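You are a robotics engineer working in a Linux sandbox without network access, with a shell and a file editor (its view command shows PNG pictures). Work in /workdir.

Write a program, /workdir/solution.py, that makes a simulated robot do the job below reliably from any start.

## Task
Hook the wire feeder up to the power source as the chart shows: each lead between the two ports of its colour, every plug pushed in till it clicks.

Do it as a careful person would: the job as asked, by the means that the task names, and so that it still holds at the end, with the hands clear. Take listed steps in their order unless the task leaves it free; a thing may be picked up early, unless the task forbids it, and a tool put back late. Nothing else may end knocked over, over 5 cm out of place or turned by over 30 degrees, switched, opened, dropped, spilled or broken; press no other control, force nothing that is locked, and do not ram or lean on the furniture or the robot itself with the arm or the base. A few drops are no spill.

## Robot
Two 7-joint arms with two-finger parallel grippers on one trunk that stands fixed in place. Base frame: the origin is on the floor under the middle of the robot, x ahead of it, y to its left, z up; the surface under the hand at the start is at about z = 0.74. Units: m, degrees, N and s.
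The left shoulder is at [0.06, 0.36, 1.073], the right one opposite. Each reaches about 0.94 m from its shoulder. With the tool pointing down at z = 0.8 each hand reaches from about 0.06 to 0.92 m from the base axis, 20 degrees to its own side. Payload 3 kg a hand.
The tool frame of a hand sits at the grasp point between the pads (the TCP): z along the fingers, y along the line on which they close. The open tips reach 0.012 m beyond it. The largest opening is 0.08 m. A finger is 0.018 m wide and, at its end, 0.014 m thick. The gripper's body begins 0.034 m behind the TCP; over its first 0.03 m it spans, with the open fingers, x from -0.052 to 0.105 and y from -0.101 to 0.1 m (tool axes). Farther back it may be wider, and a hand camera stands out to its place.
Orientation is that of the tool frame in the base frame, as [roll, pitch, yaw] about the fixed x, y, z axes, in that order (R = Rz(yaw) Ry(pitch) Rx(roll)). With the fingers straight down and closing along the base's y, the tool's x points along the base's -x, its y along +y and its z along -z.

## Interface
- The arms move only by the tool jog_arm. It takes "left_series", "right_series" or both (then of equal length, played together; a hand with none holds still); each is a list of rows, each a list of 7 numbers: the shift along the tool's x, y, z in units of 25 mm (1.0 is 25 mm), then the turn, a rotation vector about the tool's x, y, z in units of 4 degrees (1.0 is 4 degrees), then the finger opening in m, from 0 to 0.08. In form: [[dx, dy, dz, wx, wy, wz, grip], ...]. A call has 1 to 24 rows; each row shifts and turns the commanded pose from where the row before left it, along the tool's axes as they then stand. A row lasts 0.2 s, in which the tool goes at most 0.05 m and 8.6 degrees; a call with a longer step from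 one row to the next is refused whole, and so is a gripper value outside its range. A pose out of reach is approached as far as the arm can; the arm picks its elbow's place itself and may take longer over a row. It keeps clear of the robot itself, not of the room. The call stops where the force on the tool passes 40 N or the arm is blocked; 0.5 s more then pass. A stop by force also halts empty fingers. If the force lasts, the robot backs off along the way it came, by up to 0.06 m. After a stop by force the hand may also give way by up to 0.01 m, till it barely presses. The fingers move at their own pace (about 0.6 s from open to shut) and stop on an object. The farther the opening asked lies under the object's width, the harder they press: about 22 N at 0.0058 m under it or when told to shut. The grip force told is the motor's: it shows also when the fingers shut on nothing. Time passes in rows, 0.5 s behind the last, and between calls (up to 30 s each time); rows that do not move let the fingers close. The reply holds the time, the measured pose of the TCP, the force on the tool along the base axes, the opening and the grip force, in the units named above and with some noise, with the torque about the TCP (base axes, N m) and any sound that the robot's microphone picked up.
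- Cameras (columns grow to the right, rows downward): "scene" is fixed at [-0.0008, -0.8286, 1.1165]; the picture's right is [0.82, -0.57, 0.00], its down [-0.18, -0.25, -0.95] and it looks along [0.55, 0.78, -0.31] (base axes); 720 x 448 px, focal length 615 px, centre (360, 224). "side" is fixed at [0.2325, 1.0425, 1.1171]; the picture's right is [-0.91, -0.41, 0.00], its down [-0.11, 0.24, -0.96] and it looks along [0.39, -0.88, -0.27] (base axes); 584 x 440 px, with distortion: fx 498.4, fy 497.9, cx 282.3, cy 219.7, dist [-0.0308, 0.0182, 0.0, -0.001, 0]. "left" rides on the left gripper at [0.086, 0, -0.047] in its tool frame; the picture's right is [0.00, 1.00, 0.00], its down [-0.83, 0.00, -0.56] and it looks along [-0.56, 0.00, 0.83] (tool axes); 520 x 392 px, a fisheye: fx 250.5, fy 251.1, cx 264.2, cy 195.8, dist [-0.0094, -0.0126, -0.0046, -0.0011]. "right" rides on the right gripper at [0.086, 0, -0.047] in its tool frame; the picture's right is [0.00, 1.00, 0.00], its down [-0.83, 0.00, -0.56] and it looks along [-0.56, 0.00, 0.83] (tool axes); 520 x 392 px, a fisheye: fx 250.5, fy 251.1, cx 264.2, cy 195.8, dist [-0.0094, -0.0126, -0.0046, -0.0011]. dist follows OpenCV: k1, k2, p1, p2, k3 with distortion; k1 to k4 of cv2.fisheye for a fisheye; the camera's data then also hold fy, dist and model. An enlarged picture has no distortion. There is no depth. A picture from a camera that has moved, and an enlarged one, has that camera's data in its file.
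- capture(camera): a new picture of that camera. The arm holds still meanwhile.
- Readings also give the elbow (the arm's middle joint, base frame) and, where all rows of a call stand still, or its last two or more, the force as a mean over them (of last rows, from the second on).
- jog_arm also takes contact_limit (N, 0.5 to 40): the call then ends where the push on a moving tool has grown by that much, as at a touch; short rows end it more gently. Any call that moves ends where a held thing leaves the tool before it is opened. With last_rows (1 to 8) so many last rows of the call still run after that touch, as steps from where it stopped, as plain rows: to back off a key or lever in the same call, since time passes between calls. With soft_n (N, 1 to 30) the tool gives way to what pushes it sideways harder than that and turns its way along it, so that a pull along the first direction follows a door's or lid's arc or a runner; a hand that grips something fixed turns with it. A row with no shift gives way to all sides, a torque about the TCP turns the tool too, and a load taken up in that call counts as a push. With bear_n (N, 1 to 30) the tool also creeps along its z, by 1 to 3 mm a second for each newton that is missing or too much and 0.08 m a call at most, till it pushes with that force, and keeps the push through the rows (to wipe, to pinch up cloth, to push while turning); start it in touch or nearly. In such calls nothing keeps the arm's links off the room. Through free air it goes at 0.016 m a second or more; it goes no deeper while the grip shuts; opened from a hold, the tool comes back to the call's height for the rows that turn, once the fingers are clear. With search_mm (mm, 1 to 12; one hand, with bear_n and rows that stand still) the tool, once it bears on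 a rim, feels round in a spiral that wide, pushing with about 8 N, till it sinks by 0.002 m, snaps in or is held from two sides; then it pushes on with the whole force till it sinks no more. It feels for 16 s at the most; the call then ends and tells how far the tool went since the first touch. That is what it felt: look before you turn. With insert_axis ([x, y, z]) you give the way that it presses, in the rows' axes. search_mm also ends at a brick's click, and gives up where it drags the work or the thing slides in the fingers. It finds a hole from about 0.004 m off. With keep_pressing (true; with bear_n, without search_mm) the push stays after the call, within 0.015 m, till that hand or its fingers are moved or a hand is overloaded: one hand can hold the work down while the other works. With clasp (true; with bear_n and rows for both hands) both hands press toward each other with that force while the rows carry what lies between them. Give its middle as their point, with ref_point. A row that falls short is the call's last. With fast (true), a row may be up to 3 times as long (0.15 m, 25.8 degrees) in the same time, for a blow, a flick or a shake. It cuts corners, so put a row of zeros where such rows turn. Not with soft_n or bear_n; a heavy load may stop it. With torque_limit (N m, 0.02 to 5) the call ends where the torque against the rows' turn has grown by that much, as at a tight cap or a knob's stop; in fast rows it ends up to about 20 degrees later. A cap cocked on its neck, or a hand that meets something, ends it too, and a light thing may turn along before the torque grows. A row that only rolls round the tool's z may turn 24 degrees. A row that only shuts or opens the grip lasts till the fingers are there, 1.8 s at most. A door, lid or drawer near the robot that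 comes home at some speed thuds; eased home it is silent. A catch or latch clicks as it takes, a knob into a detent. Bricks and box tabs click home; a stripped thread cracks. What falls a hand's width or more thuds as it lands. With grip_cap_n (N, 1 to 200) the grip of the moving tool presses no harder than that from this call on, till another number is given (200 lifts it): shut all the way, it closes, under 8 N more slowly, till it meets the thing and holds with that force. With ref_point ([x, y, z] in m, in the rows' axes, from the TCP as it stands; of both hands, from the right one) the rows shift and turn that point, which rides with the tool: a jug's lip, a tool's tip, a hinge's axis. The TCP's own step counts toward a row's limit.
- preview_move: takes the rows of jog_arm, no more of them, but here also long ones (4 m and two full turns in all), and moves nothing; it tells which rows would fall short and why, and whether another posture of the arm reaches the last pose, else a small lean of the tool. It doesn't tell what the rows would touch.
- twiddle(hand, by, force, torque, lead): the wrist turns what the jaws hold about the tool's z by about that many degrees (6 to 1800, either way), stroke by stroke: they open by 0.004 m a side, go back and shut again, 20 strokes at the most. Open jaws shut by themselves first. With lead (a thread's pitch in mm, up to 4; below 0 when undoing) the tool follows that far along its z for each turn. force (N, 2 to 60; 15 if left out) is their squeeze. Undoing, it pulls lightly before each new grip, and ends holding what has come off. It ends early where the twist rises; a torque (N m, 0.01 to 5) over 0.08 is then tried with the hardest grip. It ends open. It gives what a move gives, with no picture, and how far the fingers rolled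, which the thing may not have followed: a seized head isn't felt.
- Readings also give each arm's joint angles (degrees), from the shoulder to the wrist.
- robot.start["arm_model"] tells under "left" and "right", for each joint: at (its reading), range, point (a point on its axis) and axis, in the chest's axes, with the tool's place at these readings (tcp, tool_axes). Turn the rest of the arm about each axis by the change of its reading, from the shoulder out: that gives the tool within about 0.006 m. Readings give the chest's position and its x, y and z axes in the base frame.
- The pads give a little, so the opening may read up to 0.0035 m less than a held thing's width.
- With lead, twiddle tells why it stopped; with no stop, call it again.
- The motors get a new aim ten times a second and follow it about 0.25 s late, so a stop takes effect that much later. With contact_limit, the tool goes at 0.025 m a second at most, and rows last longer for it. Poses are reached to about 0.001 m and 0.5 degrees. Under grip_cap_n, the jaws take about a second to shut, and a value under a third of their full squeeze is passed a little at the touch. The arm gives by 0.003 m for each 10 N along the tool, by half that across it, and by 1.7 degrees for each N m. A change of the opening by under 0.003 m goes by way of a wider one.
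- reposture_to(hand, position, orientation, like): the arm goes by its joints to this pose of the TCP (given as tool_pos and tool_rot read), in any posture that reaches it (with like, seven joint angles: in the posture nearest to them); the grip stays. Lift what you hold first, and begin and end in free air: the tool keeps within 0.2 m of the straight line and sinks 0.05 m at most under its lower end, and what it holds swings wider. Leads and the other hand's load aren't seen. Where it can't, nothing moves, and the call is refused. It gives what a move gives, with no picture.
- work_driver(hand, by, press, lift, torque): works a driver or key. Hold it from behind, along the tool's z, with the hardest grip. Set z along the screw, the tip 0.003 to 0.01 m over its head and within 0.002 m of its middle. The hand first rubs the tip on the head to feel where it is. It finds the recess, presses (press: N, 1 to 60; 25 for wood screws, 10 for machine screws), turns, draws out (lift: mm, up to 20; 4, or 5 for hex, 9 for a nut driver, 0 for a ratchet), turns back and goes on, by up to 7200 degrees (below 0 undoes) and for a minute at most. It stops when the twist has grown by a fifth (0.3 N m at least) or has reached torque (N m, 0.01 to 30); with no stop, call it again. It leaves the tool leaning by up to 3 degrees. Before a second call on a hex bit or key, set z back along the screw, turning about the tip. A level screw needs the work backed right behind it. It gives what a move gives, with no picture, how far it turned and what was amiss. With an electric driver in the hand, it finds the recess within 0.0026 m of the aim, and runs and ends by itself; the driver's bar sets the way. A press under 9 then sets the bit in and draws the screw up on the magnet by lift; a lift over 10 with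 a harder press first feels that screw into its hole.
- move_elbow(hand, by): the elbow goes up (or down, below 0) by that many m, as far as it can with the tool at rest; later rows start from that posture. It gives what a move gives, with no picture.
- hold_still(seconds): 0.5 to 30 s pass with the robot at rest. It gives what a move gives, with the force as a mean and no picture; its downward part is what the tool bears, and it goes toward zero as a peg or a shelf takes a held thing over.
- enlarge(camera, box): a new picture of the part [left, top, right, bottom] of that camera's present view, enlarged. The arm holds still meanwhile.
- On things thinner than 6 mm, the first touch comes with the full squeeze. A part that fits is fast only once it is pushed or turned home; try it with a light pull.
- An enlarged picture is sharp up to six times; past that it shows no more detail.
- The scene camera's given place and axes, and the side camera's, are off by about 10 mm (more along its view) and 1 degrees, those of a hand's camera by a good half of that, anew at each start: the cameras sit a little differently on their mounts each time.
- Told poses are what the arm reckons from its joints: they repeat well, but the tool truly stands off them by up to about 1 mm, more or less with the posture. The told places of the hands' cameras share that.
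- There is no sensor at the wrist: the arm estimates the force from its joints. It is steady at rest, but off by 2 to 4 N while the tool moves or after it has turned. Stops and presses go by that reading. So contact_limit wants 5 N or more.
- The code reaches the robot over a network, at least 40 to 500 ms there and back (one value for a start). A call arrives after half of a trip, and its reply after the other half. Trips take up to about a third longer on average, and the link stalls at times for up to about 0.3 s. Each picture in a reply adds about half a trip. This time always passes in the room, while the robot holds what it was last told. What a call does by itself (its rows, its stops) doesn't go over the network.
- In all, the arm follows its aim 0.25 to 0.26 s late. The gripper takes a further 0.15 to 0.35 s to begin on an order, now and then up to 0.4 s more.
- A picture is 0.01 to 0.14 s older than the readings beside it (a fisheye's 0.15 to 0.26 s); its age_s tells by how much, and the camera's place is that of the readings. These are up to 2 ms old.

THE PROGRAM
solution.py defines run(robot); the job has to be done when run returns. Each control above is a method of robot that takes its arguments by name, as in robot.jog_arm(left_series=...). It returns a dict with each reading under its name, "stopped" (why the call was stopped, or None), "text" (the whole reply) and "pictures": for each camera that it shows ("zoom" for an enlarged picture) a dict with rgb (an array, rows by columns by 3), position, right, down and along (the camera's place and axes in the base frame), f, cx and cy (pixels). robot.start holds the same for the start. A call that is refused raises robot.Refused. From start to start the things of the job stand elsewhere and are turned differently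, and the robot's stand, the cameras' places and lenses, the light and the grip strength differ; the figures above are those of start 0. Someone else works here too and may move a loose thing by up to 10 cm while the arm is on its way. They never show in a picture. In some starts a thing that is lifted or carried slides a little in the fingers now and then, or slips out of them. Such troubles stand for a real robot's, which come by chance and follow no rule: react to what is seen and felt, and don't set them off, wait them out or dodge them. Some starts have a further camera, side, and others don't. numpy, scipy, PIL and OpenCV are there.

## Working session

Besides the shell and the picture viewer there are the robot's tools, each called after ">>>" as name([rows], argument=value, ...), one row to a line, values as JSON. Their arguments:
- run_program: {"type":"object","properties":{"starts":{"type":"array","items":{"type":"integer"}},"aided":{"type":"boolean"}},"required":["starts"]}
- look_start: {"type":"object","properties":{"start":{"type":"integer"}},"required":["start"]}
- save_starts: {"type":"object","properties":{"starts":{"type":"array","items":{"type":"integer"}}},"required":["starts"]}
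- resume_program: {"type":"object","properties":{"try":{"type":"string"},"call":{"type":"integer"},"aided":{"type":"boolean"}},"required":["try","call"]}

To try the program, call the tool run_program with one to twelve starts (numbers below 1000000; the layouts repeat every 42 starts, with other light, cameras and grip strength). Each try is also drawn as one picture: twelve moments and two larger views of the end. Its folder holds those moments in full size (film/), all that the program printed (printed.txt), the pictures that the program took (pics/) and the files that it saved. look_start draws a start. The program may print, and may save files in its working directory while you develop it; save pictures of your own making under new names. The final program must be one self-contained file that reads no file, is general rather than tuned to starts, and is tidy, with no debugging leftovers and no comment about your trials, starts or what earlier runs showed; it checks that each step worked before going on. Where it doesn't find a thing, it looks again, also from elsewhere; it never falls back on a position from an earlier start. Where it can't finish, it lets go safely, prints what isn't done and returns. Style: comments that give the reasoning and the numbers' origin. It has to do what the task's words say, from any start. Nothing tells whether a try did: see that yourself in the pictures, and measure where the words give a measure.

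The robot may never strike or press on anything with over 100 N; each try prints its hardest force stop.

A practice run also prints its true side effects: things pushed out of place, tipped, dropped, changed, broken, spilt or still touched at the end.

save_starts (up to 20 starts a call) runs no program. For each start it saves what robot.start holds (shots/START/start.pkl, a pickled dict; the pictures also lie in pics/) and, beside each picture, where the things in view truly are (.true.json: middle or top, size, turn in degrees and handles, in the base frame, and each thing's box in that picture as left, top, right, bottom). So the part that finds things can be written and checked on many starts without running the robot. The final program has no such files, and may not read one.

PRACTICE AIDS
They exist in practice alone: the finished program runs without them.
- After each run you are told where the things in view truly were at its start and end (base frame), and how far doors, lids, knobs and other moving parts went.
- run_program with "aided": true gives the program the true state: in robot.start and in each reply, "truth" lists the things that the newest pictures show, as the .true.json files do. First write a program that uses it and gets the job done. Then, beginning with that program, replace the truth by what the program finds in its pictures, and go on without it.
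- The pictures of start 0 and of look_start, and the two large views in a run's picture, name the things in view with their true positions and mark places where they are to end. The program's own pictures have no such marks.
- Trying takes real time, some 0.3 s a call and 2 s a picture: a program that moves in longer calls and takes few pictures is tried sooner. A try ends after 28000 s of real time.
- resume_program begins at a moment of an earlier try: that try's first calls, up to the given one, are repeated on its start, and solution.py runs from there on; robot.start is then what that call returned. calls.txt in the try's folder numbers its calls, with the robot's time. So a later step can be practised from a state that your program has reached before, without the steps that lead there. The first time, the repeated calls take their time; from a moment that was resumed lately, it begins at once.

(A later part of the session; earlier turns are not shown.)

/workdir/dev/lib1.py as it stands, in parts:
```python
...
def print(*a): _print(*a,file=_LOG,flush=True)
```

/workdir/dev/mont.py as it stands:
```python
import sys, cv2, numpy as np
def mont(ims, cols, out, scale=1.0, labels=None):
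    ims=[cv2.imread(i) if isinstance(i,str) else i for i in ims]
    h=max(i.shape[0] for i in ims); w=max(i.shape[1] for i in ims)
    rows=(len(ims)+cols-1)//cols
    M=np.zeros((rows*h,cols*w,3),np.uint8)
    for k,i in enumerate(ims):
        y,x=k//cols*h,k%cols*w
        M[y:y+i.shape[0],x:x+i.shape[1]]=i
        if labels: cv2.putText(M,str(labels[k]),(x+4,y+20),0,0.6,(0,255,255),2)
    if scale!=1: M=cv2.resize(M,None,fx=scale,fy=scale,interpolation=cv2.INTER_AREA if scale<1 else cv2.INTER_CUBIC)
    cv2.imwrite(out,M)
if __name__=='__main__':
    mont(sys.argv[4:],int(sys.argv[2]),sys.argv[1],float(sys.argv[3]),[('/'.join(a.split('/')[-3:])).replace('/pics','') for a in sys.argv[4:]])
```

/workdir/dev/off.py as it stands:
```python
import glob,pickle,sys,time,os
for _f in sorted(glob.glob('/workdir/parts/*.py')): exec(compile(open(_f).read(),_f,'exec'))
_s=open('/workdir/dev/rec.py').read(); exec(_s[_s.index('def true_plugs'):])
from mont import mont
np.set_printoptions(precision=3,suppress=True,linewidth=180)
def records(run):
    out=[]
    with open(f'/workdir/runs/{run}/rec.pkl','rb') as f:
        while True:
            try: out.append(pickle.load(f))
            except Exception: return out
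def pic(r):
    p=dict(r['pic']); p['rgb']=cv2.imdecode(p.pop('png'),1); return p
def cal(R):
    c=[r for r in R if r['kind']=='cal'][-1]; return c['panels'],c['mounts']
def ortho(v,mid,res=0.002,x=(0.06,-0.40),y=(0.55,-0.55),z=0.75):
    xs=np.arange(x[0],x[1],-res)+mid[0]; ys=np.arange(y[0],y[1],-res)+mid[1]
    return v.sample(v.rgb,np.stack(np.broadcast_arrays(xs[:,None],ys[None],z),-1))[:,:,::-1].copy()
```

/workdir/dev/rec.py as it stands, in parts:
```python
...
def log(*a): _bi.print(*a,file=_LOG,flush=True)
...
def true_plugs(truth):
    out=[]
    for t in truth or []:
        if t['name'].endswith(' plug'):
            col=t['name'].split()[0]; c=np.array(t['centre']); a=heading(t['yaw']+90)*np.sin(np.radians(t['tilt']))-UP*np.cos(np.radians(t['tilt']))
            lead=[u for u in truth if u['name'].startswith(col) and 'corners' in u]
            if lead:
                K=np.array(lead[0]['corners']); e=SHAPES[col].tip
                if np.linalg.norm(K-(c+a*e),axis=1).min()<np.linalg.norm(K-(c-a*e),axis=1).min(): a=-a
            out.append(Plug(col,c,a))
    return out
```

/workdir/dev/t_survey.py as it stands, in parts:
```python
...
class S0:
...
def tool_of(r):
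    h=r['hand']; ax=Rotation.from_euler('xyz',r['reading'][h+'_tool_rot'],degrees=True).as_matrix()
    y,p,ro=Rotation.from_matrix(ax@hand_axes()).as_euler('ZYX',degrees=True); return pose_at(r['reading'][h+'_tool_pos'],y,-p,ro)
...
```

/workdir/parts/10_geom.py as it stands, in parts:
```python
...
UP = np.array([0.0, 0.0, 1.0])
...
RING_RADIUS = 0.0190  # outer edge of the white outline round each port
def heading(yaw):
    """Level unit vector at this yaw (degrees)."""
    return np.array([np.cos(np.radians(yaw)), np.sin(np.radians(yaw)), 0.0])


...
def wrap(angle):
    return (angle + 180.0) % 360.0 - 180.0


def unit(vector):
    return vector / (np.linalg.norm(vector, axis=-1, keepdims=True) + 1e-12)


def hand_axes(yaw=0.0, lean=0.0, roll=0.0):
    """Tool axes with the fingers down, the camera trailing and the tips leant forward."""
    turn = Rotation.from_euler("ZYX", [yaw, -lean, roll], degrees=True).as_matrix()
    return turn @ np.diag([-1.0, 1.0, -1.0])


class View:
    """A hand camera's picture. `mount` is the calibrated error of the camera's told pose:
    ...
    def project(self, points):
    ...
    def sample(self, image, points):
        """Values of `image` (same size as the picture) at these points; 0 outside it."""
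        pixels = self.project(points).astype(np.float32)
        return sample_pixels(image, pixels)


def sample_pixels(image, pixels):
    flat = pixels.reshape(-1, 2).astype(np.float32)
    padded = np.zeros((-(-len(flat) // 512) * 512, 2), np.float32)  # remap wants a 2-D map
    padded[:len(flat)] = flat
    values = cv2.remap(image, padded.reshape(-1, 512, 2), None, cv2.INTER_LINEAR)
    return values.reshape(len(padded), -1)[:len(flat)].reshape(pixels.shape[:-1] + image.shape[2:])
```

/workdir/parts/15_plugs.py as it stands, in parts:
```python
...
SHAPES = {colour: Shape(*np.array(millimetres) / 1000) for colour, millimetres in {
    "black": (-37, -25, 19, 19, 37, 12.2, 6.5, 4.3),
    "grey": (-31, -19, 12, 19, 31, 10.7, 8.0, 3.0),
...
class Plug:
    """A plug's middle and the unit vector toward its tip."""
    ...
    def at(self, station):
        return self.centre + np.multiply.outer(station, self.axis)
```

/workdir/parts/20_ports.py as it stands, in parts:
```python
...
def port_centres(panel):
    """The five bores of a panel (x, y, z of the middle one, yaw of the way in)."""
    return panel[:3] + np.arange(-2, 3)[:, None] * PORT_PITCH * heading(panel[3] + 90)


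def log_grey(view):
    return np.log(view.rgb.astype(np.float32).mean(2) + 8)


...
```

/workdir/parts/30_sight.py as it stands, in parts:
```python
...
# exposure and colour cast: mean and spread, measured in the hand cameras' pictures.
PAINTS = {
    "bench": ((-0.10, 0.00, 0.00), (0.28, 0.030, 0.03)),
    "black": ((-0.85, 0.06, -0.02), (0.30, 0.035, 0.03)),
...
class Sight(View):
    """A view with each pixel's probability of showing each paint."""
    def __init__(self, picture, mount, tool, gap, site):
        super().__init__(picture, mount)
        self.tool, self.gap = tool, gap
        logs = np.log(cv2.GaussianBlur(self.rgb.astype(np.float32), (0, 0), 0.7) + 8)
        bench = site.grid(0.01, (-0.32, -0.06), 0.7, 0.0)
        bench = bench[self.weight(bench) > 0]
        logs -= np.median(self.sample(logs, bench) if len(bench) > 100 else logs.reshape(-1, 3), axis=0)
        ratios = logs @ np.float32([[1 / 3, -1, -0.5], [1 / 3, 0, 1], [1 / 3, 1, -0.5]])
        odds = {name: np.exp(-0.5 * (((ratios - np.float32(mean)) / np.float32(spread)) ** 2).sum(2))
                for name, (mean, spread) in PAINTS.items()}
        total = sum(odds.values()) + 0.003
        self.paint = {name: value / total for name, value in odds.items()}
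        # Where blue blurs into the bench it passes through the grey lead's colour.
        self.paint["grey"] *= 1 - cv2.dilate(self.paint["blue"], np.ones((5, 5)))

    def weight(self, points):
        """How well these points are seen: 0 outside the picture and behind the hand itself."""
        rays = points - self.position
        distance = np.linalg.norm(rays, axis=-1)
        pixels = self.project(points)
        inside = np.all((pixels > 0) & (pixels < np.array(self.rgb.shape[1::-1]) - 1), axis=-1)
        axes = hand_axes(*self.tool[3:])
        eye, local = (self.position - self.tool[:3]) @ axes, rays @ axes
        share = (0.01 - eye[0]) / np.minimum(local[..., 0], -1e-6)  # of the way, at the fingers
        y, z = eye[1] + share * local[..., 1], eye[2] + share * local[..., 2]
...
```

View /tmp/a.png

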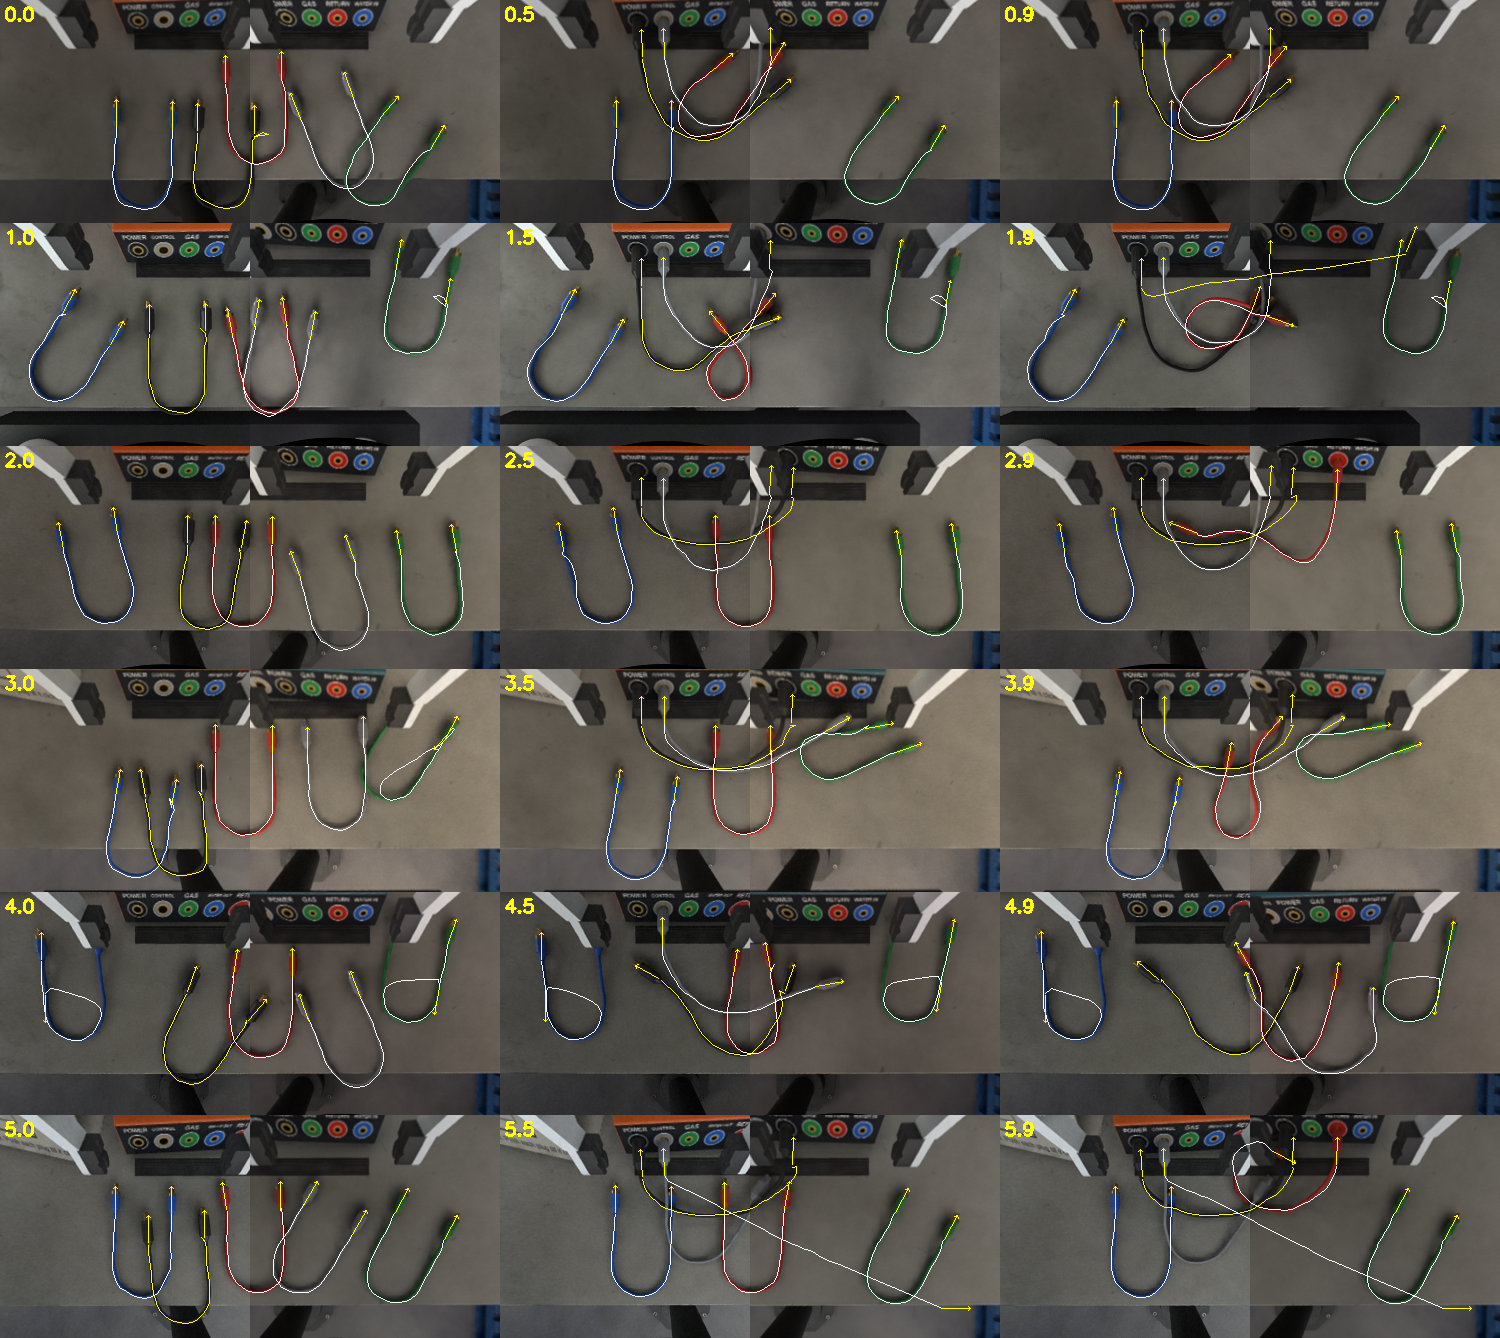

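```bash
cd /workdir && python - <<'E'
s=open('parts/30_sight.py').read()
s=s.replace("        ratios = logs @ np.float32([[1 / 3, -1, -0.5], [1 / 3, 0, 1], [1 / 3, 1, -0.5]])\n        odds = {name: np.exp(-0.5 * (((ratios -","        self.ratios = logs @ TO_RATIOS\n        odds = {name: np.exp(-0.5 * (((self.ratios -")
s=s.replace('PAINTS = {\n','TO_RATIOS = np.float32([[1 / 3, -1, -0.5], [1 / 3, 0, 1], [1 / 3, 1, -0.5]])\nPAINTS = {\n')
open('parts/30_sight.py','w').write(s)
E
cat > parts/35_fit.py <<'E'


# ---------------------------------------------------------------- exact poses

def frame_toward(centre, axis, eye):
    """Rows: the plug's axis, across it, and square to it toward the eye."""
    across = unit(np.cross(eye - centre, axis))
    return np.stack([axis, across, np.cross(axis, across)], -2)


def profile(s):
    return [(s.rear - 0.005, s.rear, s.lead_radius, s.lead_radius),
            (s.rear, s.neck, s.lead_radius + 0.0012, 0.85 * s.radius),
            (s.neck, s.collar, s.radius, s.radius),
            (s.collar, s.shoulder, 0.96 * s.radius, 0.96 * s.radius),
            (s.shoulder, s.tip - 0.001, s.pin_radius, s.pin_radius)]


def outline(plug, eye):
    """Points and tangents, in `frame_toward`, of the plug's edges that the eye can see."""
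    eye = frame_toward(plug.centre, plug.axis, eye) @ (eye - plug.centre)
    parts = profile(plug.shape)
    points, tangents = [], []
    for a, b, r, q in parts:
        grazing = (r + (q - r) / (b - a) * (eye[0] - a)) / eye[2]
        for side in (-1, 1) if abs(grazing) < 1 else ():
            out = np.array([0, side * np.sqrt(1 - grazing ** 2), grazing])
            line = np.linspace([a, 0, 0] + r * out, [b, 0, 0] + q * out, 2 * int((b - a) / 0.002) + 1)[1::2]
            points += list(line)
            tangents += [unit(line[-1] - line[0])] * len(line)
    for station, r in [part[::2] for part in parts[1:3]] + [part[1::2] for part in parts[2:]]:
        for angle in np.arange(0, 2 * np.pi, 0.0015 / r):
            points.append([station, r * np.sin(angle), r * np.cos(angle)])
            tangents.append([0, np.cos(angle), -np.sin(angle)])
    points = np.array(points)
    rays = points + np.linspace(0.001, 0.05, 50)[:, None, None] * unit(eye - points)
    radius = np.interp(rays[..., 0], np.ravel([p[:2] for p in parts]), np.ravel([p[2:] for p in parts]), right=0)
    visible = (np.hypot(rays[..., 1], rays[..., 2]) > radius - 0.0002).all(0)
    return points[visible], np.array(tangents)[visible]


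def fit_plug(sights, guess, spread):
    """(score, plug): the pose near `guess` whose outline lies on edges and holds the plug's paint.
    `spread` is the doubt along the plug, across it and upward (m), and in yaw and pitch."""
    ways = np.array([heading(guess.yaw), heading(guess.yaw + 90), UP])
    s, random = guess.shape, np.random.default_rng(0)
    body = np.array([[t, u * s.radius, 0.5 * s.radius] for u in (-0.7, 0, 0.7)
                     for t in np.linspace(s.neck + 0.001, s.collar - 0.003, 5)] + [[s.rear + 0.003, 0, 0]])

    def poses(x):
        x = x * spread
        yaw, pitch = np.radians(guess.yaw + x[..., 3]), np.radians(guess.pitch + x[..., 4])
        return (guess.centre + x[..., :3] @ ways,
                np.stack([np.cos(yaw) * np.cos(pitch), np.sin(yaw) * np.cos(pitch), np.sin(pitch)], -1))

    def match(sight, x, blur):
        plug, (centres, axes) = Plug(guess.colour, *poses(x.mean(0))), poses(x)
        points, tangents = outline(plug, sight.position)
        frame = frame_toward(plug.centre, plug.axis, sight.position)
        along = np.diff(sight.project(plug.centre + np.array([points, points + 1e-4 * tangents]) @ frame), axis=0)[0]
        size = np.linalg.norm(along, axis=1)
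        image, sigma = sight.blurred(blur * size.max() / 1e-4)
        frames = frame_toward(centres, axes, sight.position)
        pixels = sight.project(centres[:, None] + points @ frames)
        offset = sigma * unit(along)[:, ::-1] * [1, -1]
        step = np.linalg.norm((sample_pixels(image, pixels + offset) - sample_pixels(image, pixels - offset))
                              * np.float32([1, 2, 2]), axis=-1)
        paint = sight.sample(sight.paint[guess.colour], centres[:, None] + body @ frames).mean(1)
        return 0.8 * (step / (step + 0.15)) @ size / size.sum() + 0.2 * paint

    def rate(x, blur):
        return np.mean([match(sight, x, blur) for sight in sights], axis=0) - 0.002 * (x * x).sum(1)

    # Cross-entropy search, coarse to fine, from the best few of a wide scatter.
    scatter = random.normal(size=(1500, 5))
    found = []
    for mean in scatter[np.argsort(-rate(scatter, 0.0008))[:5]]:
        covariance = np.eye(5) * 0.25 ** 2
        for blur in np.repeat([0.0008, 0.0004, 0.0002], 3):
            x = random.multivariate_normal(mean, covariance, 160)
            scores = rate(x, blur)
            best = x[np.argsort(-scores)[:20]]
            covariance = (best - mean).T @ (best - mean) / len(best) + 0.15 * covariance
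            mean = best.mean(0)
        found.append((float(scores.max()), Plug(guess.colour, *poses(mean))))
    return max(found, key=lambda pair: pair[0])


def ring_offset(view, panel):
    """(score, shift) within the panel's plane that lays the white outlines on their picture."""
    plane = np.array([heading(panel[3] + 90), UP])
    angles = np.linspace(0, 2 * np.pi, 60, endpoint=False)
    spokes = np.stack([np.cos(angles), np.sin(angles)], 1) @ plane
    radii = RING_RADIUS - 0.0007 + np.array([0, -0.0014, 0.0014])
    points = (port_centres(panel)[:, None] + radii[:, None, None, None] * spokes).reshape(3, -1, 3)
    image = cv2.GaussianBlur(log_grey(view), (0, 0), 1.2)
    shift = np.zeros(3)
    for span in (np.linspace(-0.004, 0.004, 17), np.linspace(-0.0005, 0.0005, 11)):
        shifts = shift + np.stack(np.meshgrid(span, span), -1).reshape(-1, 2) @ plane
        ring, inner, outer = view.sample(image, points[:, None] + shifts[:, None])
        ridge = np.tanh(np.maximum(ring - inner, 0) / 0.4) * np.tanh(np.maximum(ring - outer, 0) / 0.8)
        scores = (ridge * (np.minimum(inner, outer) > 2)).sum(1) / len(angles)
        shift = shifts[scores.argmax()]
    return float(scores.max()), shift
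E
python - <<'E'
s=open('/workdir/parts/30_sight.py').read()
s=s.replace('''np.ones((5, 5)))

''','''np.ones((5, 5)))
        self.smooth = {}

    def blurred(self, pixels):
        """The ratios blurred by about that many pixels, and by how many exactly."""
        sigma = 1.4 ** round(np.log(max(pixels, 0.7)) / np.log(1.4))
        if sigma not in self.smooth:
            self.smooth[sigma] = cv2.GaussianBlur(self.ratios, (0, 0), sigma)
        return self.smooth[sigma], sigma

''',1)
open('/workdir/parts/30_sight.py','w').write(s)
s=open('/workdir/parts/15_plugs.py').read()
s=s.replace('(-37, -25, 19, 19,','(-37, -25, 12, 19,')
open('/workdir/parts/15_plugs.py','w').write(s)
E
cat > dev/t_fit.py <<'E'
from t_survey import *
def draw(v,p,im=None,col=(0,255,255)):
    if im is None: im=(255*(v.rgb[:,:,::-1]/255)**0.7).astype(np.uint8).copy()
    pts,_=outline(p,v.position)
    for u in v.project(p.centre+pts@frame_toward(p.centre,p.axis,v.position)): cv2.circle(im,tuple(np.rint(u*8).astype(int)),7,col,-1,cv2.LINE_AA,3)
    return im
def sight(r,mounts,site): return Sight(pic(r),mounts[r['hand']],tool_of(r),r['reading'][r['hand']+'_finger_gap'],site)
def crop(im,u,h): 
    return cv2.getRectSubPix(im,(2*h,2*h),tuple(map(float,np.rint(u)+0.5)))
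if __name__=='__main__':
  ims=[];lab=[]; rng=np.random.default_rng(1); store=[]
  for s in eval(sys.argv[1]):
    R=records(f'008_start{s}'); panels,mounts=cal(R); site=S0(panels)
    L=[r for r in R if r.get('tag')=='look']; got={}
    for a,b in zip(L[::2],L[1::2]):
        V=[sight(r,mounts,site) for r in (a,b)]; P=true_plugs(b['truth'])
        if not P: continue
        t=min(P,key=lambda q:sum(np.linalg.norm(v.project(q.centre)-260) for v in V))
        if got.setdefault(t.colour,0)>=2: continue
        got[t.colour]+=1
        g=Plug(t.colour,[*(t.centre[:2]+rng.normal(size=2)*0.003),site.bench+t.shape.radius+0.001],heading(t.yaw+rng.normal()*5))
        t0=time.time(); sc,p=fit_plug(V,g,np.array([.004,.004,.003,7,5]))
        print(s,a['n'],t.colour,'%.2f'%sc,((p.centre-t.centre)@np.array([heading(t.yaw),heading(t.yaw+90),UP]).T*1000).round(1),'yaw %.1f pitch %.1f (%.0f) %.1fs'%(wrap(p.yaw-t.yaw),p.pitch-t.pitch,t.pitch,time.time()-t0))
        ims.append(crop(draw(V[0],p),V[0].project(p.centre),125)); lab.append(f"{s} {a['n']}"); store.append((s,a['n'],p.colour,p.centre,p.axis))
  mont(ims[:24],6,'/tmp/a.png',labels=lab[:24]); pickle.dump(store,open('/tmp/looks.pkl','wb'))
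E
cd dev && python t_fit.py "(1,2,5,7)"
```

```text
1 28 black 0.58 [0.  0.9 1.3] yaw 0.6 pitch 0.0 (-0) 0.5s
1 50 red 0.67 [-0.7  0.4 -0. ] yaw 0.4 pitch 4.2 (4) 0.4s
1 64 black 0.63 [-0.   1.2  1. ] yaw -0.2 pitch 0.4 (-0) 0.5s
1 91 grey 0.57 [0.6 1.2 1.2] yaw -0.4 pitch 0.1 (-0) 0.5s
1 116 grey 0.56 [0.  0.5 1. ] yaw -0.1 pitch -0.3 (-0) 0.4s
1 174 red 0.70 [ 1.   0.4 -1.6] yaw -3.0 pitch 13.8 (-7) 0.4s
1 240 green 0.74 [-0.5  0.3  0.5] yaw -0.6 pitch 0.5 (-0) 0.4s
1 254 green 0.74 [-0.3  0.3  0.6] yaw -0.6 pitch 0.9 (-0) 0.4s
1 294 blue 0.72 [-0.4  0.5 -0.3] yaw -0.2 pitch -1.0 (-0) 0.4s
1 323 blue 0.72 [ 0.1 -0.3 -1.8] yaw 1.9 pitch -10.4 (3) 0.4s
2 28 black 0.60 [0.3 1.1 1.5] yaw -0.3 pitch 0.3 (-0) 0.5s
2 50 black 0.60 [0.5 0.6 1.1] yaw 0.4 pitch 0.2 (-0) 0.5s
2 104 grey 0.51 [0.2 1.2 0.9] yaw -0.0 pitch -1.0 (-0) 0.5s
2 128 grey 0.48 [ 0.3 -0.3  0.8] yaw 0.0 pitch -0.1 (-0) 0.5s
2 153 red 0.65 [-0.2  0.   2.1] yaw -0.6 pitch -0.5 (-0) 0.4s
2 167 red 0.73 [-0.8  0.3 -1. ] yaw 0.1 pitch -1.7 (-0) 0.5s
2 238 green 0.72 [0.1 1.6 1.7] yaw -0.1 pitch -0.1 (-0) 0.4s
2 261 green 0.74 [-0.3  0.2  0.7] yaw -0.1 pitch 0.3 (-0) 0.4s
2 301 blue 0.75 [ 0.4  1.2 -0.4] yaw 0.8 pitch -4.7 (-0) 0.4s
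2 314 blue 0.75 [ 0.7  1.  -0.1] yaw 0.2 pitch -1.1 (-0) 0.4s
5 28 black 0.63 [0.3 0.2 0.1] yaw 0.2 pitch 0.9 (-0) 0.5s
5 54 black 0.59 [ 0.7  0.7 -0.6] yaw 0.1 pitch 1.0 (-0) 0.5s
5 80 grey 0.53 [ 0.4  1.3 -0.1] yaw 0.3 pitch 0.9 (-0) 0.5s
5 104 grey 0.49 [-0.1  0.6 -0.4] yaw 0.5 pitch -0.1 (-0) 0.5s
5 150 red 0.71 [-0.3  0.8 -0.6] yaw 0.6 pitch -2.4 (-0) 0.4s
5 173 red 0.72 [-0.3  0.7 -1.7] yaw 0.2 pitch -1.5 (-0) 0.4s
5 235 green 0.73 [-0.2  0.9 -0.1] yaw 0.1 pitch 0.2 (-0) 0.4s
5 262 green 0.72 [-0.3  0.5  0.3] yaw 0.2 pitch 0.3 (-0) 0.4s
5 343 blue 0.58 [-0.7  0.8 -2.3] yaw 0.3 pitch -4.9 (-0) 0.4s
5 357 blue 0.62 [ 0.2  0.7 -1. ] yaw 0.9 pitch -0.1 (-0) 0.4s
7 28 black 0.63 [0.4 0.8 0.5] yaw 0.0 pitch 0.7 (-0) 0.5s
7 55 black 0.59 [ 1.5  0.1 -0.4] yaw -0.1 pitch 0.9 (-0) 0.5s
7 81 grey 0.50 [ 0.6 -0.   0.7] yaw 0.4 pitch -0.7 (-0) 0.4s
7 105 grey 0.48 [1.6 0.7 0.7] yaw 0.0 pitch -0.6 (-0) 0.4s
7 129 red 0.64 [ 0.3  0.4 -0.1] yaw -0.5 pitch -2.0 (-0) 0.4s
7 143 red 0.70 [ 0.3  0.9 -0.5] yaw 0.4 pitch -2.2 (-0) 0.4s
7 208 green 0.73 [0.7 0.3 0.4] yaw -0.5 pitch -0.2 (-0) 0.4s
7 222 green 0.73 [ 1.   0.4 -0.3] yaw -0.4 pitch -0.0 (-0) 0.4s
7 272 blue 0.72 [-0.9 -0.1 -0. ] yaw -0.0 pitch -1.8 (-0) 0.4s
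7 299 blue 0.71 [-0.6  0.5  0. ] yaw -0.9 pitch -1.1 (-1) 0.4s
```

View /tmp/a.png

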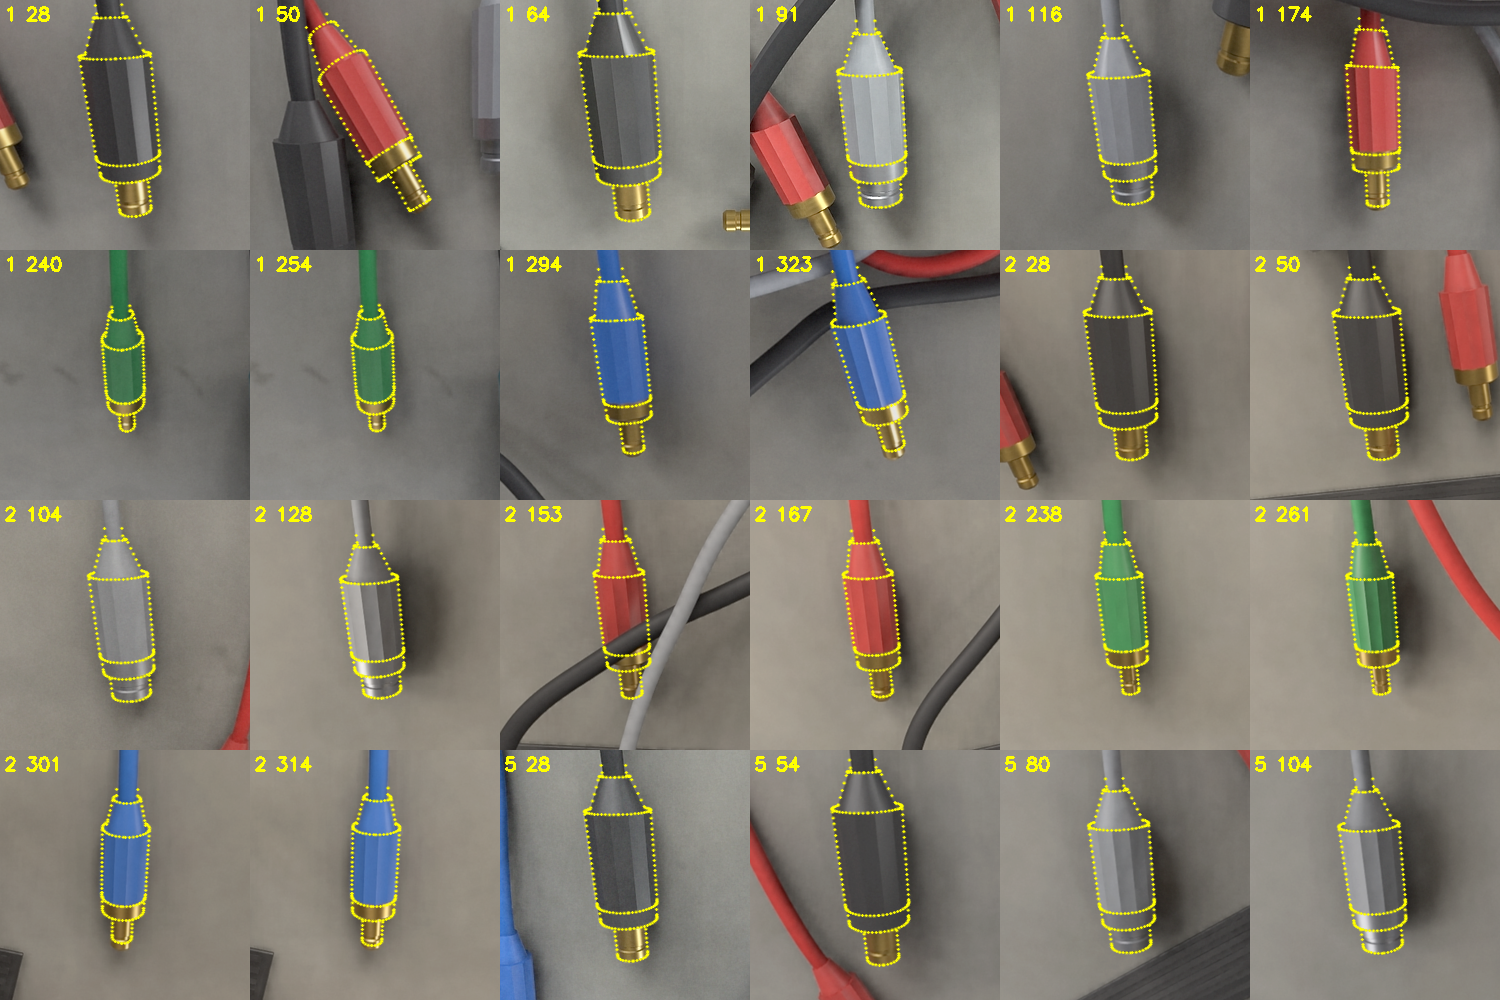

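```bash
cd /workdir/dev && cat > t_held.py <<'E'
from t_fit import *
ims=[];lab=[];store=[]
for s in eval(sys.argv[1]):
    R=records(f'008_start{s}'); panels,mounts=cal(R); site=S0(panels); got={}
    for r in R:
        if not r.get('tag','').startswith('held'): continue
        tool=tool_of(r); P=[p for p in true_plugs(r['truth']) if np.linalg.norm(p.centre-tool[:3])<0.03]
        if not P: continue
        t=min(P,key=lambda p:np.linalg.norm(p.centre-tool[:3]))
        if r['tag']=='held0': got[t.colour]=got.get(t.colour,0)+1; 
        if got.get(t.colour,9)>int(sys.argv[2]): continue
        if r['tag']=='held0': print(f"\n{s} {r['n']:3d} {t.colour:5s}",end='')
        v=sight(r,mounts,site); ax=hand_axes(tool[3],tool[4]-5); f=-ax[:,0]
        g=Plug(t.colour,tool[:3]+0.008*f+ax[:,2]*(0.0148-t.shape.radius),f)
        sc,p=fit_plug([v],g,np.array([.004,.001,.002,1.5,10]))
        W=np.array([f,ax[:,1],-ax[:,2]])
        print(' | %.2f tip'%sc,'%5.1f %4.1f %5.1f'%tuple(W@(p.at(p.shape.tip)-tool[:3])*1000),'y%4.1f p%5.1f(%3.0f)'%(wrap(p.yaw-tool[3]),p.pitch,t.pitch),'e%4.1f %4.1f'%tuple((W@(p.centre-t.centre)*1000)[::2]),end='')
        if r['tag']=='held2':
            pn=min(panels,key=lambda q:abs(q[1]-tool[1])); rs,sh=ring_offset(v,pn); print(' ring %.2f'%rs,(sh*1000).round(1)[1:],end='')
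            ims.append(crop(draw(v,p),v.project(p.centre)-[0,40],200)); lab.append(f"{s} {r['n']}")
        store.append((s,r['n'],p.colour,p.centre,p.axis,sc))
mont(ims[:24],6,'/tmp/a.png',labels=lab[:24],scale=0.65); pickle.dump(store,open('/tmp/helds.pkl','wb'))
E
python t_held.py "(1,2,5,7)" 1
```

```text
1  35 black | 0.39 tip  53.8 -0.7   3.0 y-1.2 p  8.6( -0) e 9.4 -0.2 | 0.42 tip  46.8  1.0   1.6 y-0.4 p  4.6( -0) e 1.9  0.8 | 0.41 tip  49.5  2.2   1.3 y 0.7 p  5.6( -0) e 5.1 -0.2 ring 0.59 [ 0.1 -0.8]
1  98 grey  | 0.60 tip  40.8  0.8  -3.3 y 0.4 p  0.2( -0) e 0.6  1.7 | 0.60 tip  40.1  0.8  -2.5 y 0.1 p  1.2( -0) e-0.5  2.6 | 0.54 tip  40.8  0.4  -2.9 y-0.4 p  0.7( -1) e 0.6  1.3 ring 0.29 [1.  0.9]
1 181 red   | 0.70 tip  40.9  2.1   4.5 y 1.4 p  5.6( -6) e 1.3 -0.6 | 0.71 tip  37.9  0.9   5.1 y 0.4 p 11.8(-14) e-2.3  1.0 | 0.74 tip  40.3  0.5   4.9 y-0.0 p 13.1(-14) e 0.5 -0.1 ring 0.29 [ 0.2 -0.6]
1 275 green | 0.62 tip  43.7  0.0  -7.9 y-0.5 p  1.2( -0) e 3.6 -2.3 | 0.67 tip  42.3  0.6  -4.6 y 0.1 p  3.9( -0) e 2.2 -1.0 | 0.67 tip  43.7  0.6  -4.4 y-0.0 p  4.4( -0) e 3.7 -1.0 ring 0.43 [0.7 0.1]
1 302 blue  | 0.68 tip  40.8  0.2  -7.2 y 0.2 p  0.7( -0) e 2.7 -1.9 | 0.74 tip  38.6  0.0  -4.5 y-0.8 p  1.6( -1) e 1.0 -0.6 | 0.73 tip  41.3  0.5  -1.5 y-0.3 p  5.6( -1) e 2.5  0.8 ring 0.36 [ 0.3 -0.7]
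2  35 black | 0.46 tip  45.7  0.5  -0.6 y 0.1 p  0.8( -0) e 0.7  1.4 | 0.38 tip  47.7  0.9   1.4 y 0.3 p  5.9(  3) e 3.1  0.2 | 0.39 tip  47.4  1.5  11.3 y 0.9 p 12.8(  3) e 3.2  6.0 ring 0.52 [ 0.5 -0.5]
2 111 grey  | 0.49 tip  38.4  1.1  -2.1 y-0.1 p  0.7( -0) e 0.2  0.8 | 0.53 tip  37.2  0.4  -1.7 y-0.5 p  0.7( -0) e-0.5  1.6 | 0.56 tip  38.0  0.2  -0.3 y-0.9 p  2.5( -0) e 0.0  2.5 ring 0.38 [0.1 0.1]
2 174 red   | 0.73 tip  43.4  0.6  -4.6 y-0.2 p -0.0( -0) e 1.2  0.8 | 0.76 tip  41.7  0.8  -4.1 y 0.3 p -0.5( -0) e-0.3  0.7 | 0.72 tip  42.5  1.0  -1.5 y 0.2 p  2.9( -0) e 0.8  1.8 ring 0.58 [-0.2  0.4]
2 245 green | 0.69 tip  40.6  0.5  -5.2 y-0.2 p  0.9( -0) e 0.7  1.1 | 0.74 tip  39.8  0.7  -5.5 y 0.1 p  0.7( -0) e 0.2  1.7 | 0.74 tip  39.9  0.4  -5.5 y-0.1 p  1.0(  1) e-0.3  1.7 ring 0.51 [-0.4 -0.6]
2 334 blue  | 0.73 tip  41.1  1.1  -6.4 y 0.4 p -2.6( -0) e-0.3  0.6 | 0.79 tip  38.8  0.4  -3.9 y-0.3 p -0.6( -0) e-2.9  1.5 | 0.76 tip  41.1  1.2  -4.0 y 0.2 p -0.3( -0) e 0.0  0.9 ring 0.53 [0.  0.1]
5  35 black | 0.55 tip  44.9  1.3  -0.6 y 0.2 p  0.8( -0) e 0.7  0.4 | 0.43 tip  56.8  0.8 -10.5 y 0.4 p-15.3( -0) e13.4  0.7 | 0.53 tip  45.9 -0.3   4.7 y-1.3 p  5.5( -0) e 1.4  2.8 ring 0.59 [ 0.1 -0.2]
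5  87 grey  | 0.56 tip  39.0  1.2  -1.7 y 0.1 p  0.5( -0) e 0.4  0.3 | 0.59 tip  39.4  1.0  -1.7 y 0.4 p  0.8( -0) e 1.1  0.8 | 0.64 tip  38.7  0.3   1.0 y-0.7 p  3.4( -0) e 0.8  1.4 ring 0.30 [ 0.2 -0.6]
5 158 red   | 0.71 tip  43.2  1.1 -12.2 y-0.2 p  0.1( -0) e 1.6  0.2 | 0.75 tip  40.0  0.9 -10.9 y-0.5 p -0.8( -0) e-1.1  1.2 | 0.72 tip  40.1 -0.6  -8.0 y-1.8 p  2.0( -0) e-1.2  2.6 ring 0.57 [0.  0.2]
5 242 green | 0.64 tip  40.9 -0.3  -3.8 y-1.2 p  0.7( -0) e 1.5 -0.3 | 0.68 tip  39.9 -0.6  -3.6 y-1.8 p  0.3( -0) e 0.4  0.1 | 0.65 tip  40.1  1.4  -3.6 y 0.5 p  0.2( -0) e 0.6  0.1 ring 0.43 [ 0.4 -0.4]
5 378 blue  | 0.75 tip  45.1  0.6  -4.1 y-0.5 p  0.0( -0) e 0.0  0.0 | 0.62 tip  46.6  1.4  -4.6 y-0.1 p  0.3( -0) e 1.2 -0.5 | 0.75 tip  44.8  1.1  -4.4 y-0.4 p -0.5( -0) e 0.2 -0.1 ring 0.52 [0.3 0.3]
7  35 black | 0.46 tip  44.3  0.3  -0.6 y 0.1 p  0.7( -0) e-0.3  1.4 | 0.47 tip  43.8 -0.5  -0.0 y-0.3 p  0.7( -0) e-1.7  2.2 | 0.52 tip  54.8  0.6  -9.1 y 0.2 p-14.9( -0) e10.6  2.2 ring 0.59 [ 0.3 -0.1]
7  88 grey  | 0.55 tip  39.4  0.3  -1.0 y-0.2 p  0.6( -0) e 1.1  0.9 | 0.63 tip  39.0  0.4  -0.5 y-0.2 p  1.6( -0) e 0.7  1.7 | 0.59 tip  38.2 -0.5   1.1 y-1.1 p  3.1( -0) e-0.2  1.8 ring 0.31 [1.2 0.4]
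7 151 red   | 0.66 tip  43.2  0.1 -11.9 y-0.6 p -0.2( -0) e 2.1  0.7 | 0.71 tip  38.5 -0.2 -10.6 y-1.5 p -1.4( -1) e-3.1  2.1 | 0.70 tip  40.5 -1.8  -3.6 y-2.8 p  6.5( -1) e-0.4  4.0 ring 0.41 [0.2 0.6]
7 243 green | 0.68 tip  40.5  0.5  -3.8 y 0.0 p  0.8( -0) e 1.8  0.5 | 0.63 tip  40.0  0.6  -3.8 y 0.2 p  0.6( -0) e 1.0  0.8 | 0.66 tip  42.7  0.5  -2.9 y 0.3 p  3.9( -0) e 3.4 -0.5 ring 0.40 [0.5 0.4]
7 279 blue  | 0.71 tip  40.8  0.8  -4.3 y 0.3 p -1.4( -0) e 0.3  0.6 | 0.66 tip  41.0 -0.7  -3.7 y-1.5 p -0.7( -0) e 1.1  0.0 | 0.68 tip  44.0 -0.1  -2.3 y-0.6 p  3.7( -0) e 4.1 -0.8 ring 0.39 [ 0.4 -0.4]
```

View /tmp/a.png

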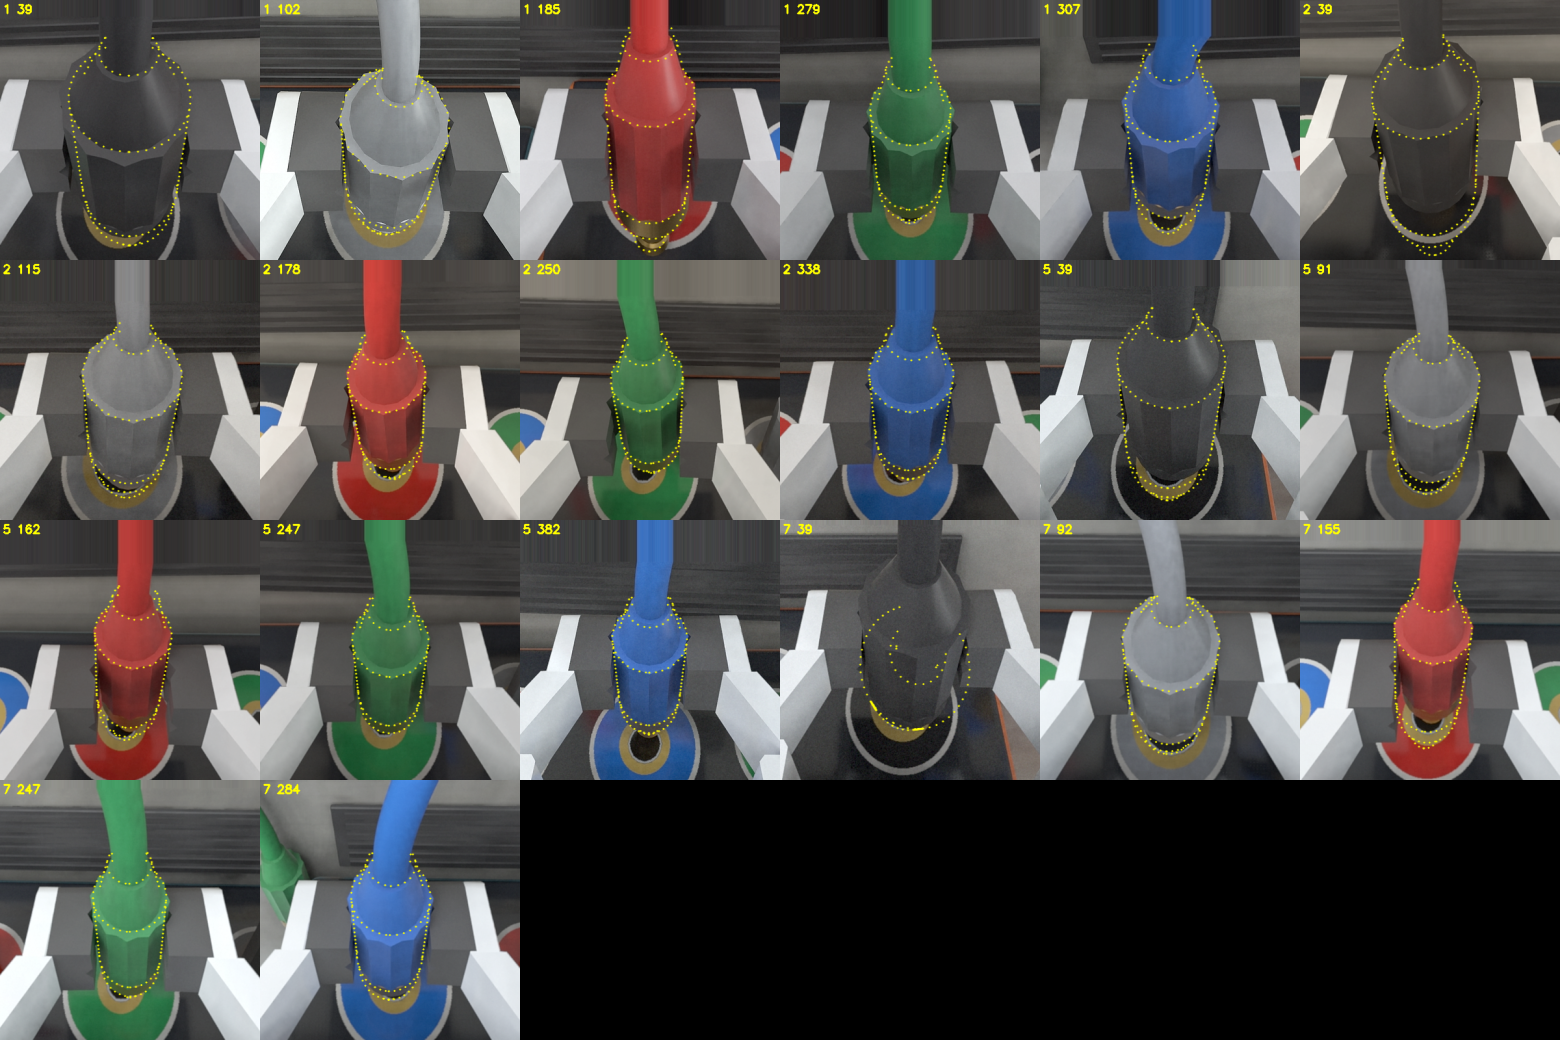

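```bash
cd /workdir/dev && sed -i 's/.min(): a=-a$/.min(): a=a*[-1,-1,1]/' rec.py && cat > t_zoom.py <<'E'
from off import *
for s in range(8):
    R=records(f'008_start{s}'); panels,mounts=cal(R); F=[r for r in R if r.get('tag')=='final']; o=f'{s}'
    for a,b in zip(F[::2],F[1::2]):
        A,B=View(pic(a),np.zeros(6)),View(pic(b),np.zeros(6)); h,w=B.rgb.shape[:2]
        u=np.stack(np.meshgrid(np.arange(w),np.arange(h)),-1); rays=np.concatenate([(u-B.centre)/B.focal,np.ones((h,w,1))],-1)@B.axes
        px=A.project(A.position+rays); ga=cv2.GaussianBlur(log_grey(A),(0,0),1.0); gb=cv2.GaussianBlur(log_grey(B),(0,0),1.0*B.focal[0]/250+0.3)
        hp=lambda g:g-cv2.GaussianBlur(g,(0,0),6)
        d=(px-A.centre)/250
        def res(x): return (hp(sample_pixels(ga,px+x[:2]+x[2]*d))*x[3]-hp(gb))[10:-10:2,10:-10:2].ravel().astype(float)
        r=least_squares(lambda x:res(x-10),np.array([0,0,0,1.])+10,diff_step=0.01); o+=f"  {a['hand'][0]} {(r.x-10).round(2)} zoomc {B.centre+0.5} dpos {((A.position-B.position)*1000).round(1)} dax {np.abs(A.axes-B.axes).max():.4f}"
    print(o)
print({k:(v if k!='rgb' else v.shape) for k,v in pic(a).items()}, np.set_printoptions(precision=6), pic(a)['position'],pic(a)['right'])
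for s in range(8): print(s,[(m*np.repeat([1000,57.3],3)).round(1) for m in cal(records(f'008_start{s}'))[1].values()])
E
python t_zoom.py
```

```text
0  l [-0.06  0.06  0.08  0.33] zoomc [257.7 377.2] dpos [0. 0. 0.] dax 0.0001  r [-0.15  0.03  0.04  0.22] zoomc [257.7 377.2] dpos [0. 0. 0.] dax 0.0000
1  l [0.03 0.18 0.19 0.29] zoomc [257.7 377.2] dpos [ 0.  -0.1  0. ] dax 0.0001  r [-0.15  0.01  0.02  0.26] zoomc [257.7 377.2] dpos [0.  0.1 0. ] dax 0.0001
2  l [-0.18  0.02  0.04  0.28] zoomc [257.7 377.2] dpos [-0.1  0.   0.1] dax 0.0001  r [-0.19  0.05  0.05  0.16] zoomc [257.7 377.2] dpos [0. 0. 0.] dax 0.0001
3  l [-0.12  0.02  0.02  0.25] zoomc [257.7 377.2] dpos [0. 0. 0.] dax 0.0001  r [-0.19  0.03  0.03  0.21] zoomc [257.7 377.2] dpos [0. 0. 0.] dax 0.0001
4  l [ 0.   -0.12 -0.12  0.27] zoomc [257.7 377.2] dpos [0. 0. 0.] dax 0.0001  r [-0.1   0.02  0.03  0.21] zoomc [257.7 377.2] dpos [0. 0. 0.] dax 0.0001
5  l [-0.12  0.04  0.04  0.29] zoomc [257.7 377.2] dpos [0.  0.1 0. ] dax 0.0001  r [-0.2   0.02  0.03  0.22] zoomc [257.7 377.2] dpos [0. 0. 0.] dax 0.0001
6  l [-0.2   0.02  0.03  0.21] zoomc [257.7 377.2] dpos [0. 0. 0.] dax 0.0001  r [-0.14  0.04  0.05  0.22] zoomc [257.7 377.2] dpos [0. 0. 0.] dax 0.0000
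7  l [-0.13  0.03  0.03  0.29] zoomc [257.7 377.2] dpos [0. 0. 0.] dax 0.0001  r [-0.16  0.04  0.06  0.2 ] zoomc [257.7 377.2] dpos [0. 0. 0.] dax 0.0001
{'position': array([ 0.6215, -0.3102,  0.95  ]), 'right': array([-0.0086,  0.9999,  0.0097]), 'down': array([0.8855, 0.003 , 0.4646]), 'along': array([ 0.4646,  0.0126, -0.8855]), 'f': 250.5, 'cx': 264.2, 'cy': 195.8, 'fy': 251.1, 'dist': array([-0.0094, -0.0126, -0.0046, -0.0011]), 'model': 'fisheye', 'age_s': 0.185, 'rgb': (392, 520, 3)} None [ 0.6215 -0.3102  0.95  ] [-0.0086  0.9999  0.0097]
0 [array([-2.8, -2.3,  8.7,  0.5,  0.2, -0.4]), array([ 6.4, -4.6, 10.6, -0.2,  0.3,  0.1])]
1 [array([-5.2, -0.4, 13.2,  0.3, -0.3, -0. ]), array([-0.9,  3.5, 11.2, -0.5, -0.7,  0.2])]
2 [array([-1.9,  4.1,  4.4, -0.3,  0. ,  0.1]), array([ 7.2, -3.9, -2.2,  0.1, -0.1, -1. ])]
3 [array([-0.2, -0.7, -2.4,  0.2, -0.3,  0.1]), array([-5.9,  1.3, -5.2, -0.2, -0.5,  0. ])]
4 [array([ 4.8, -2.1, -1.7,  0.2, -0.7,  0.3]), array([-5.3, -3.5,  2.5, -0.2,  0.3, -0.2])]
5 [array([ 1.8,  1.2, -3.2,  0.3,  0.1, -0.2]), array([-1.8, -4.8,  0.2, -0.1, -0.6,  0. ])]
6 [array([ 1.7, -0.6, -1.8, -0.4, -0.4,  0.1]), array([-3.3,  1.2, 13. , -0.3, -0.2,  0.4])]
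7 [array([-5.5,  0.4, -1.9,  0.8,  0.1,  0.3]), array([ 1.4, -6.9,  1.4,  0.5, -0.9, -0.1])]
```

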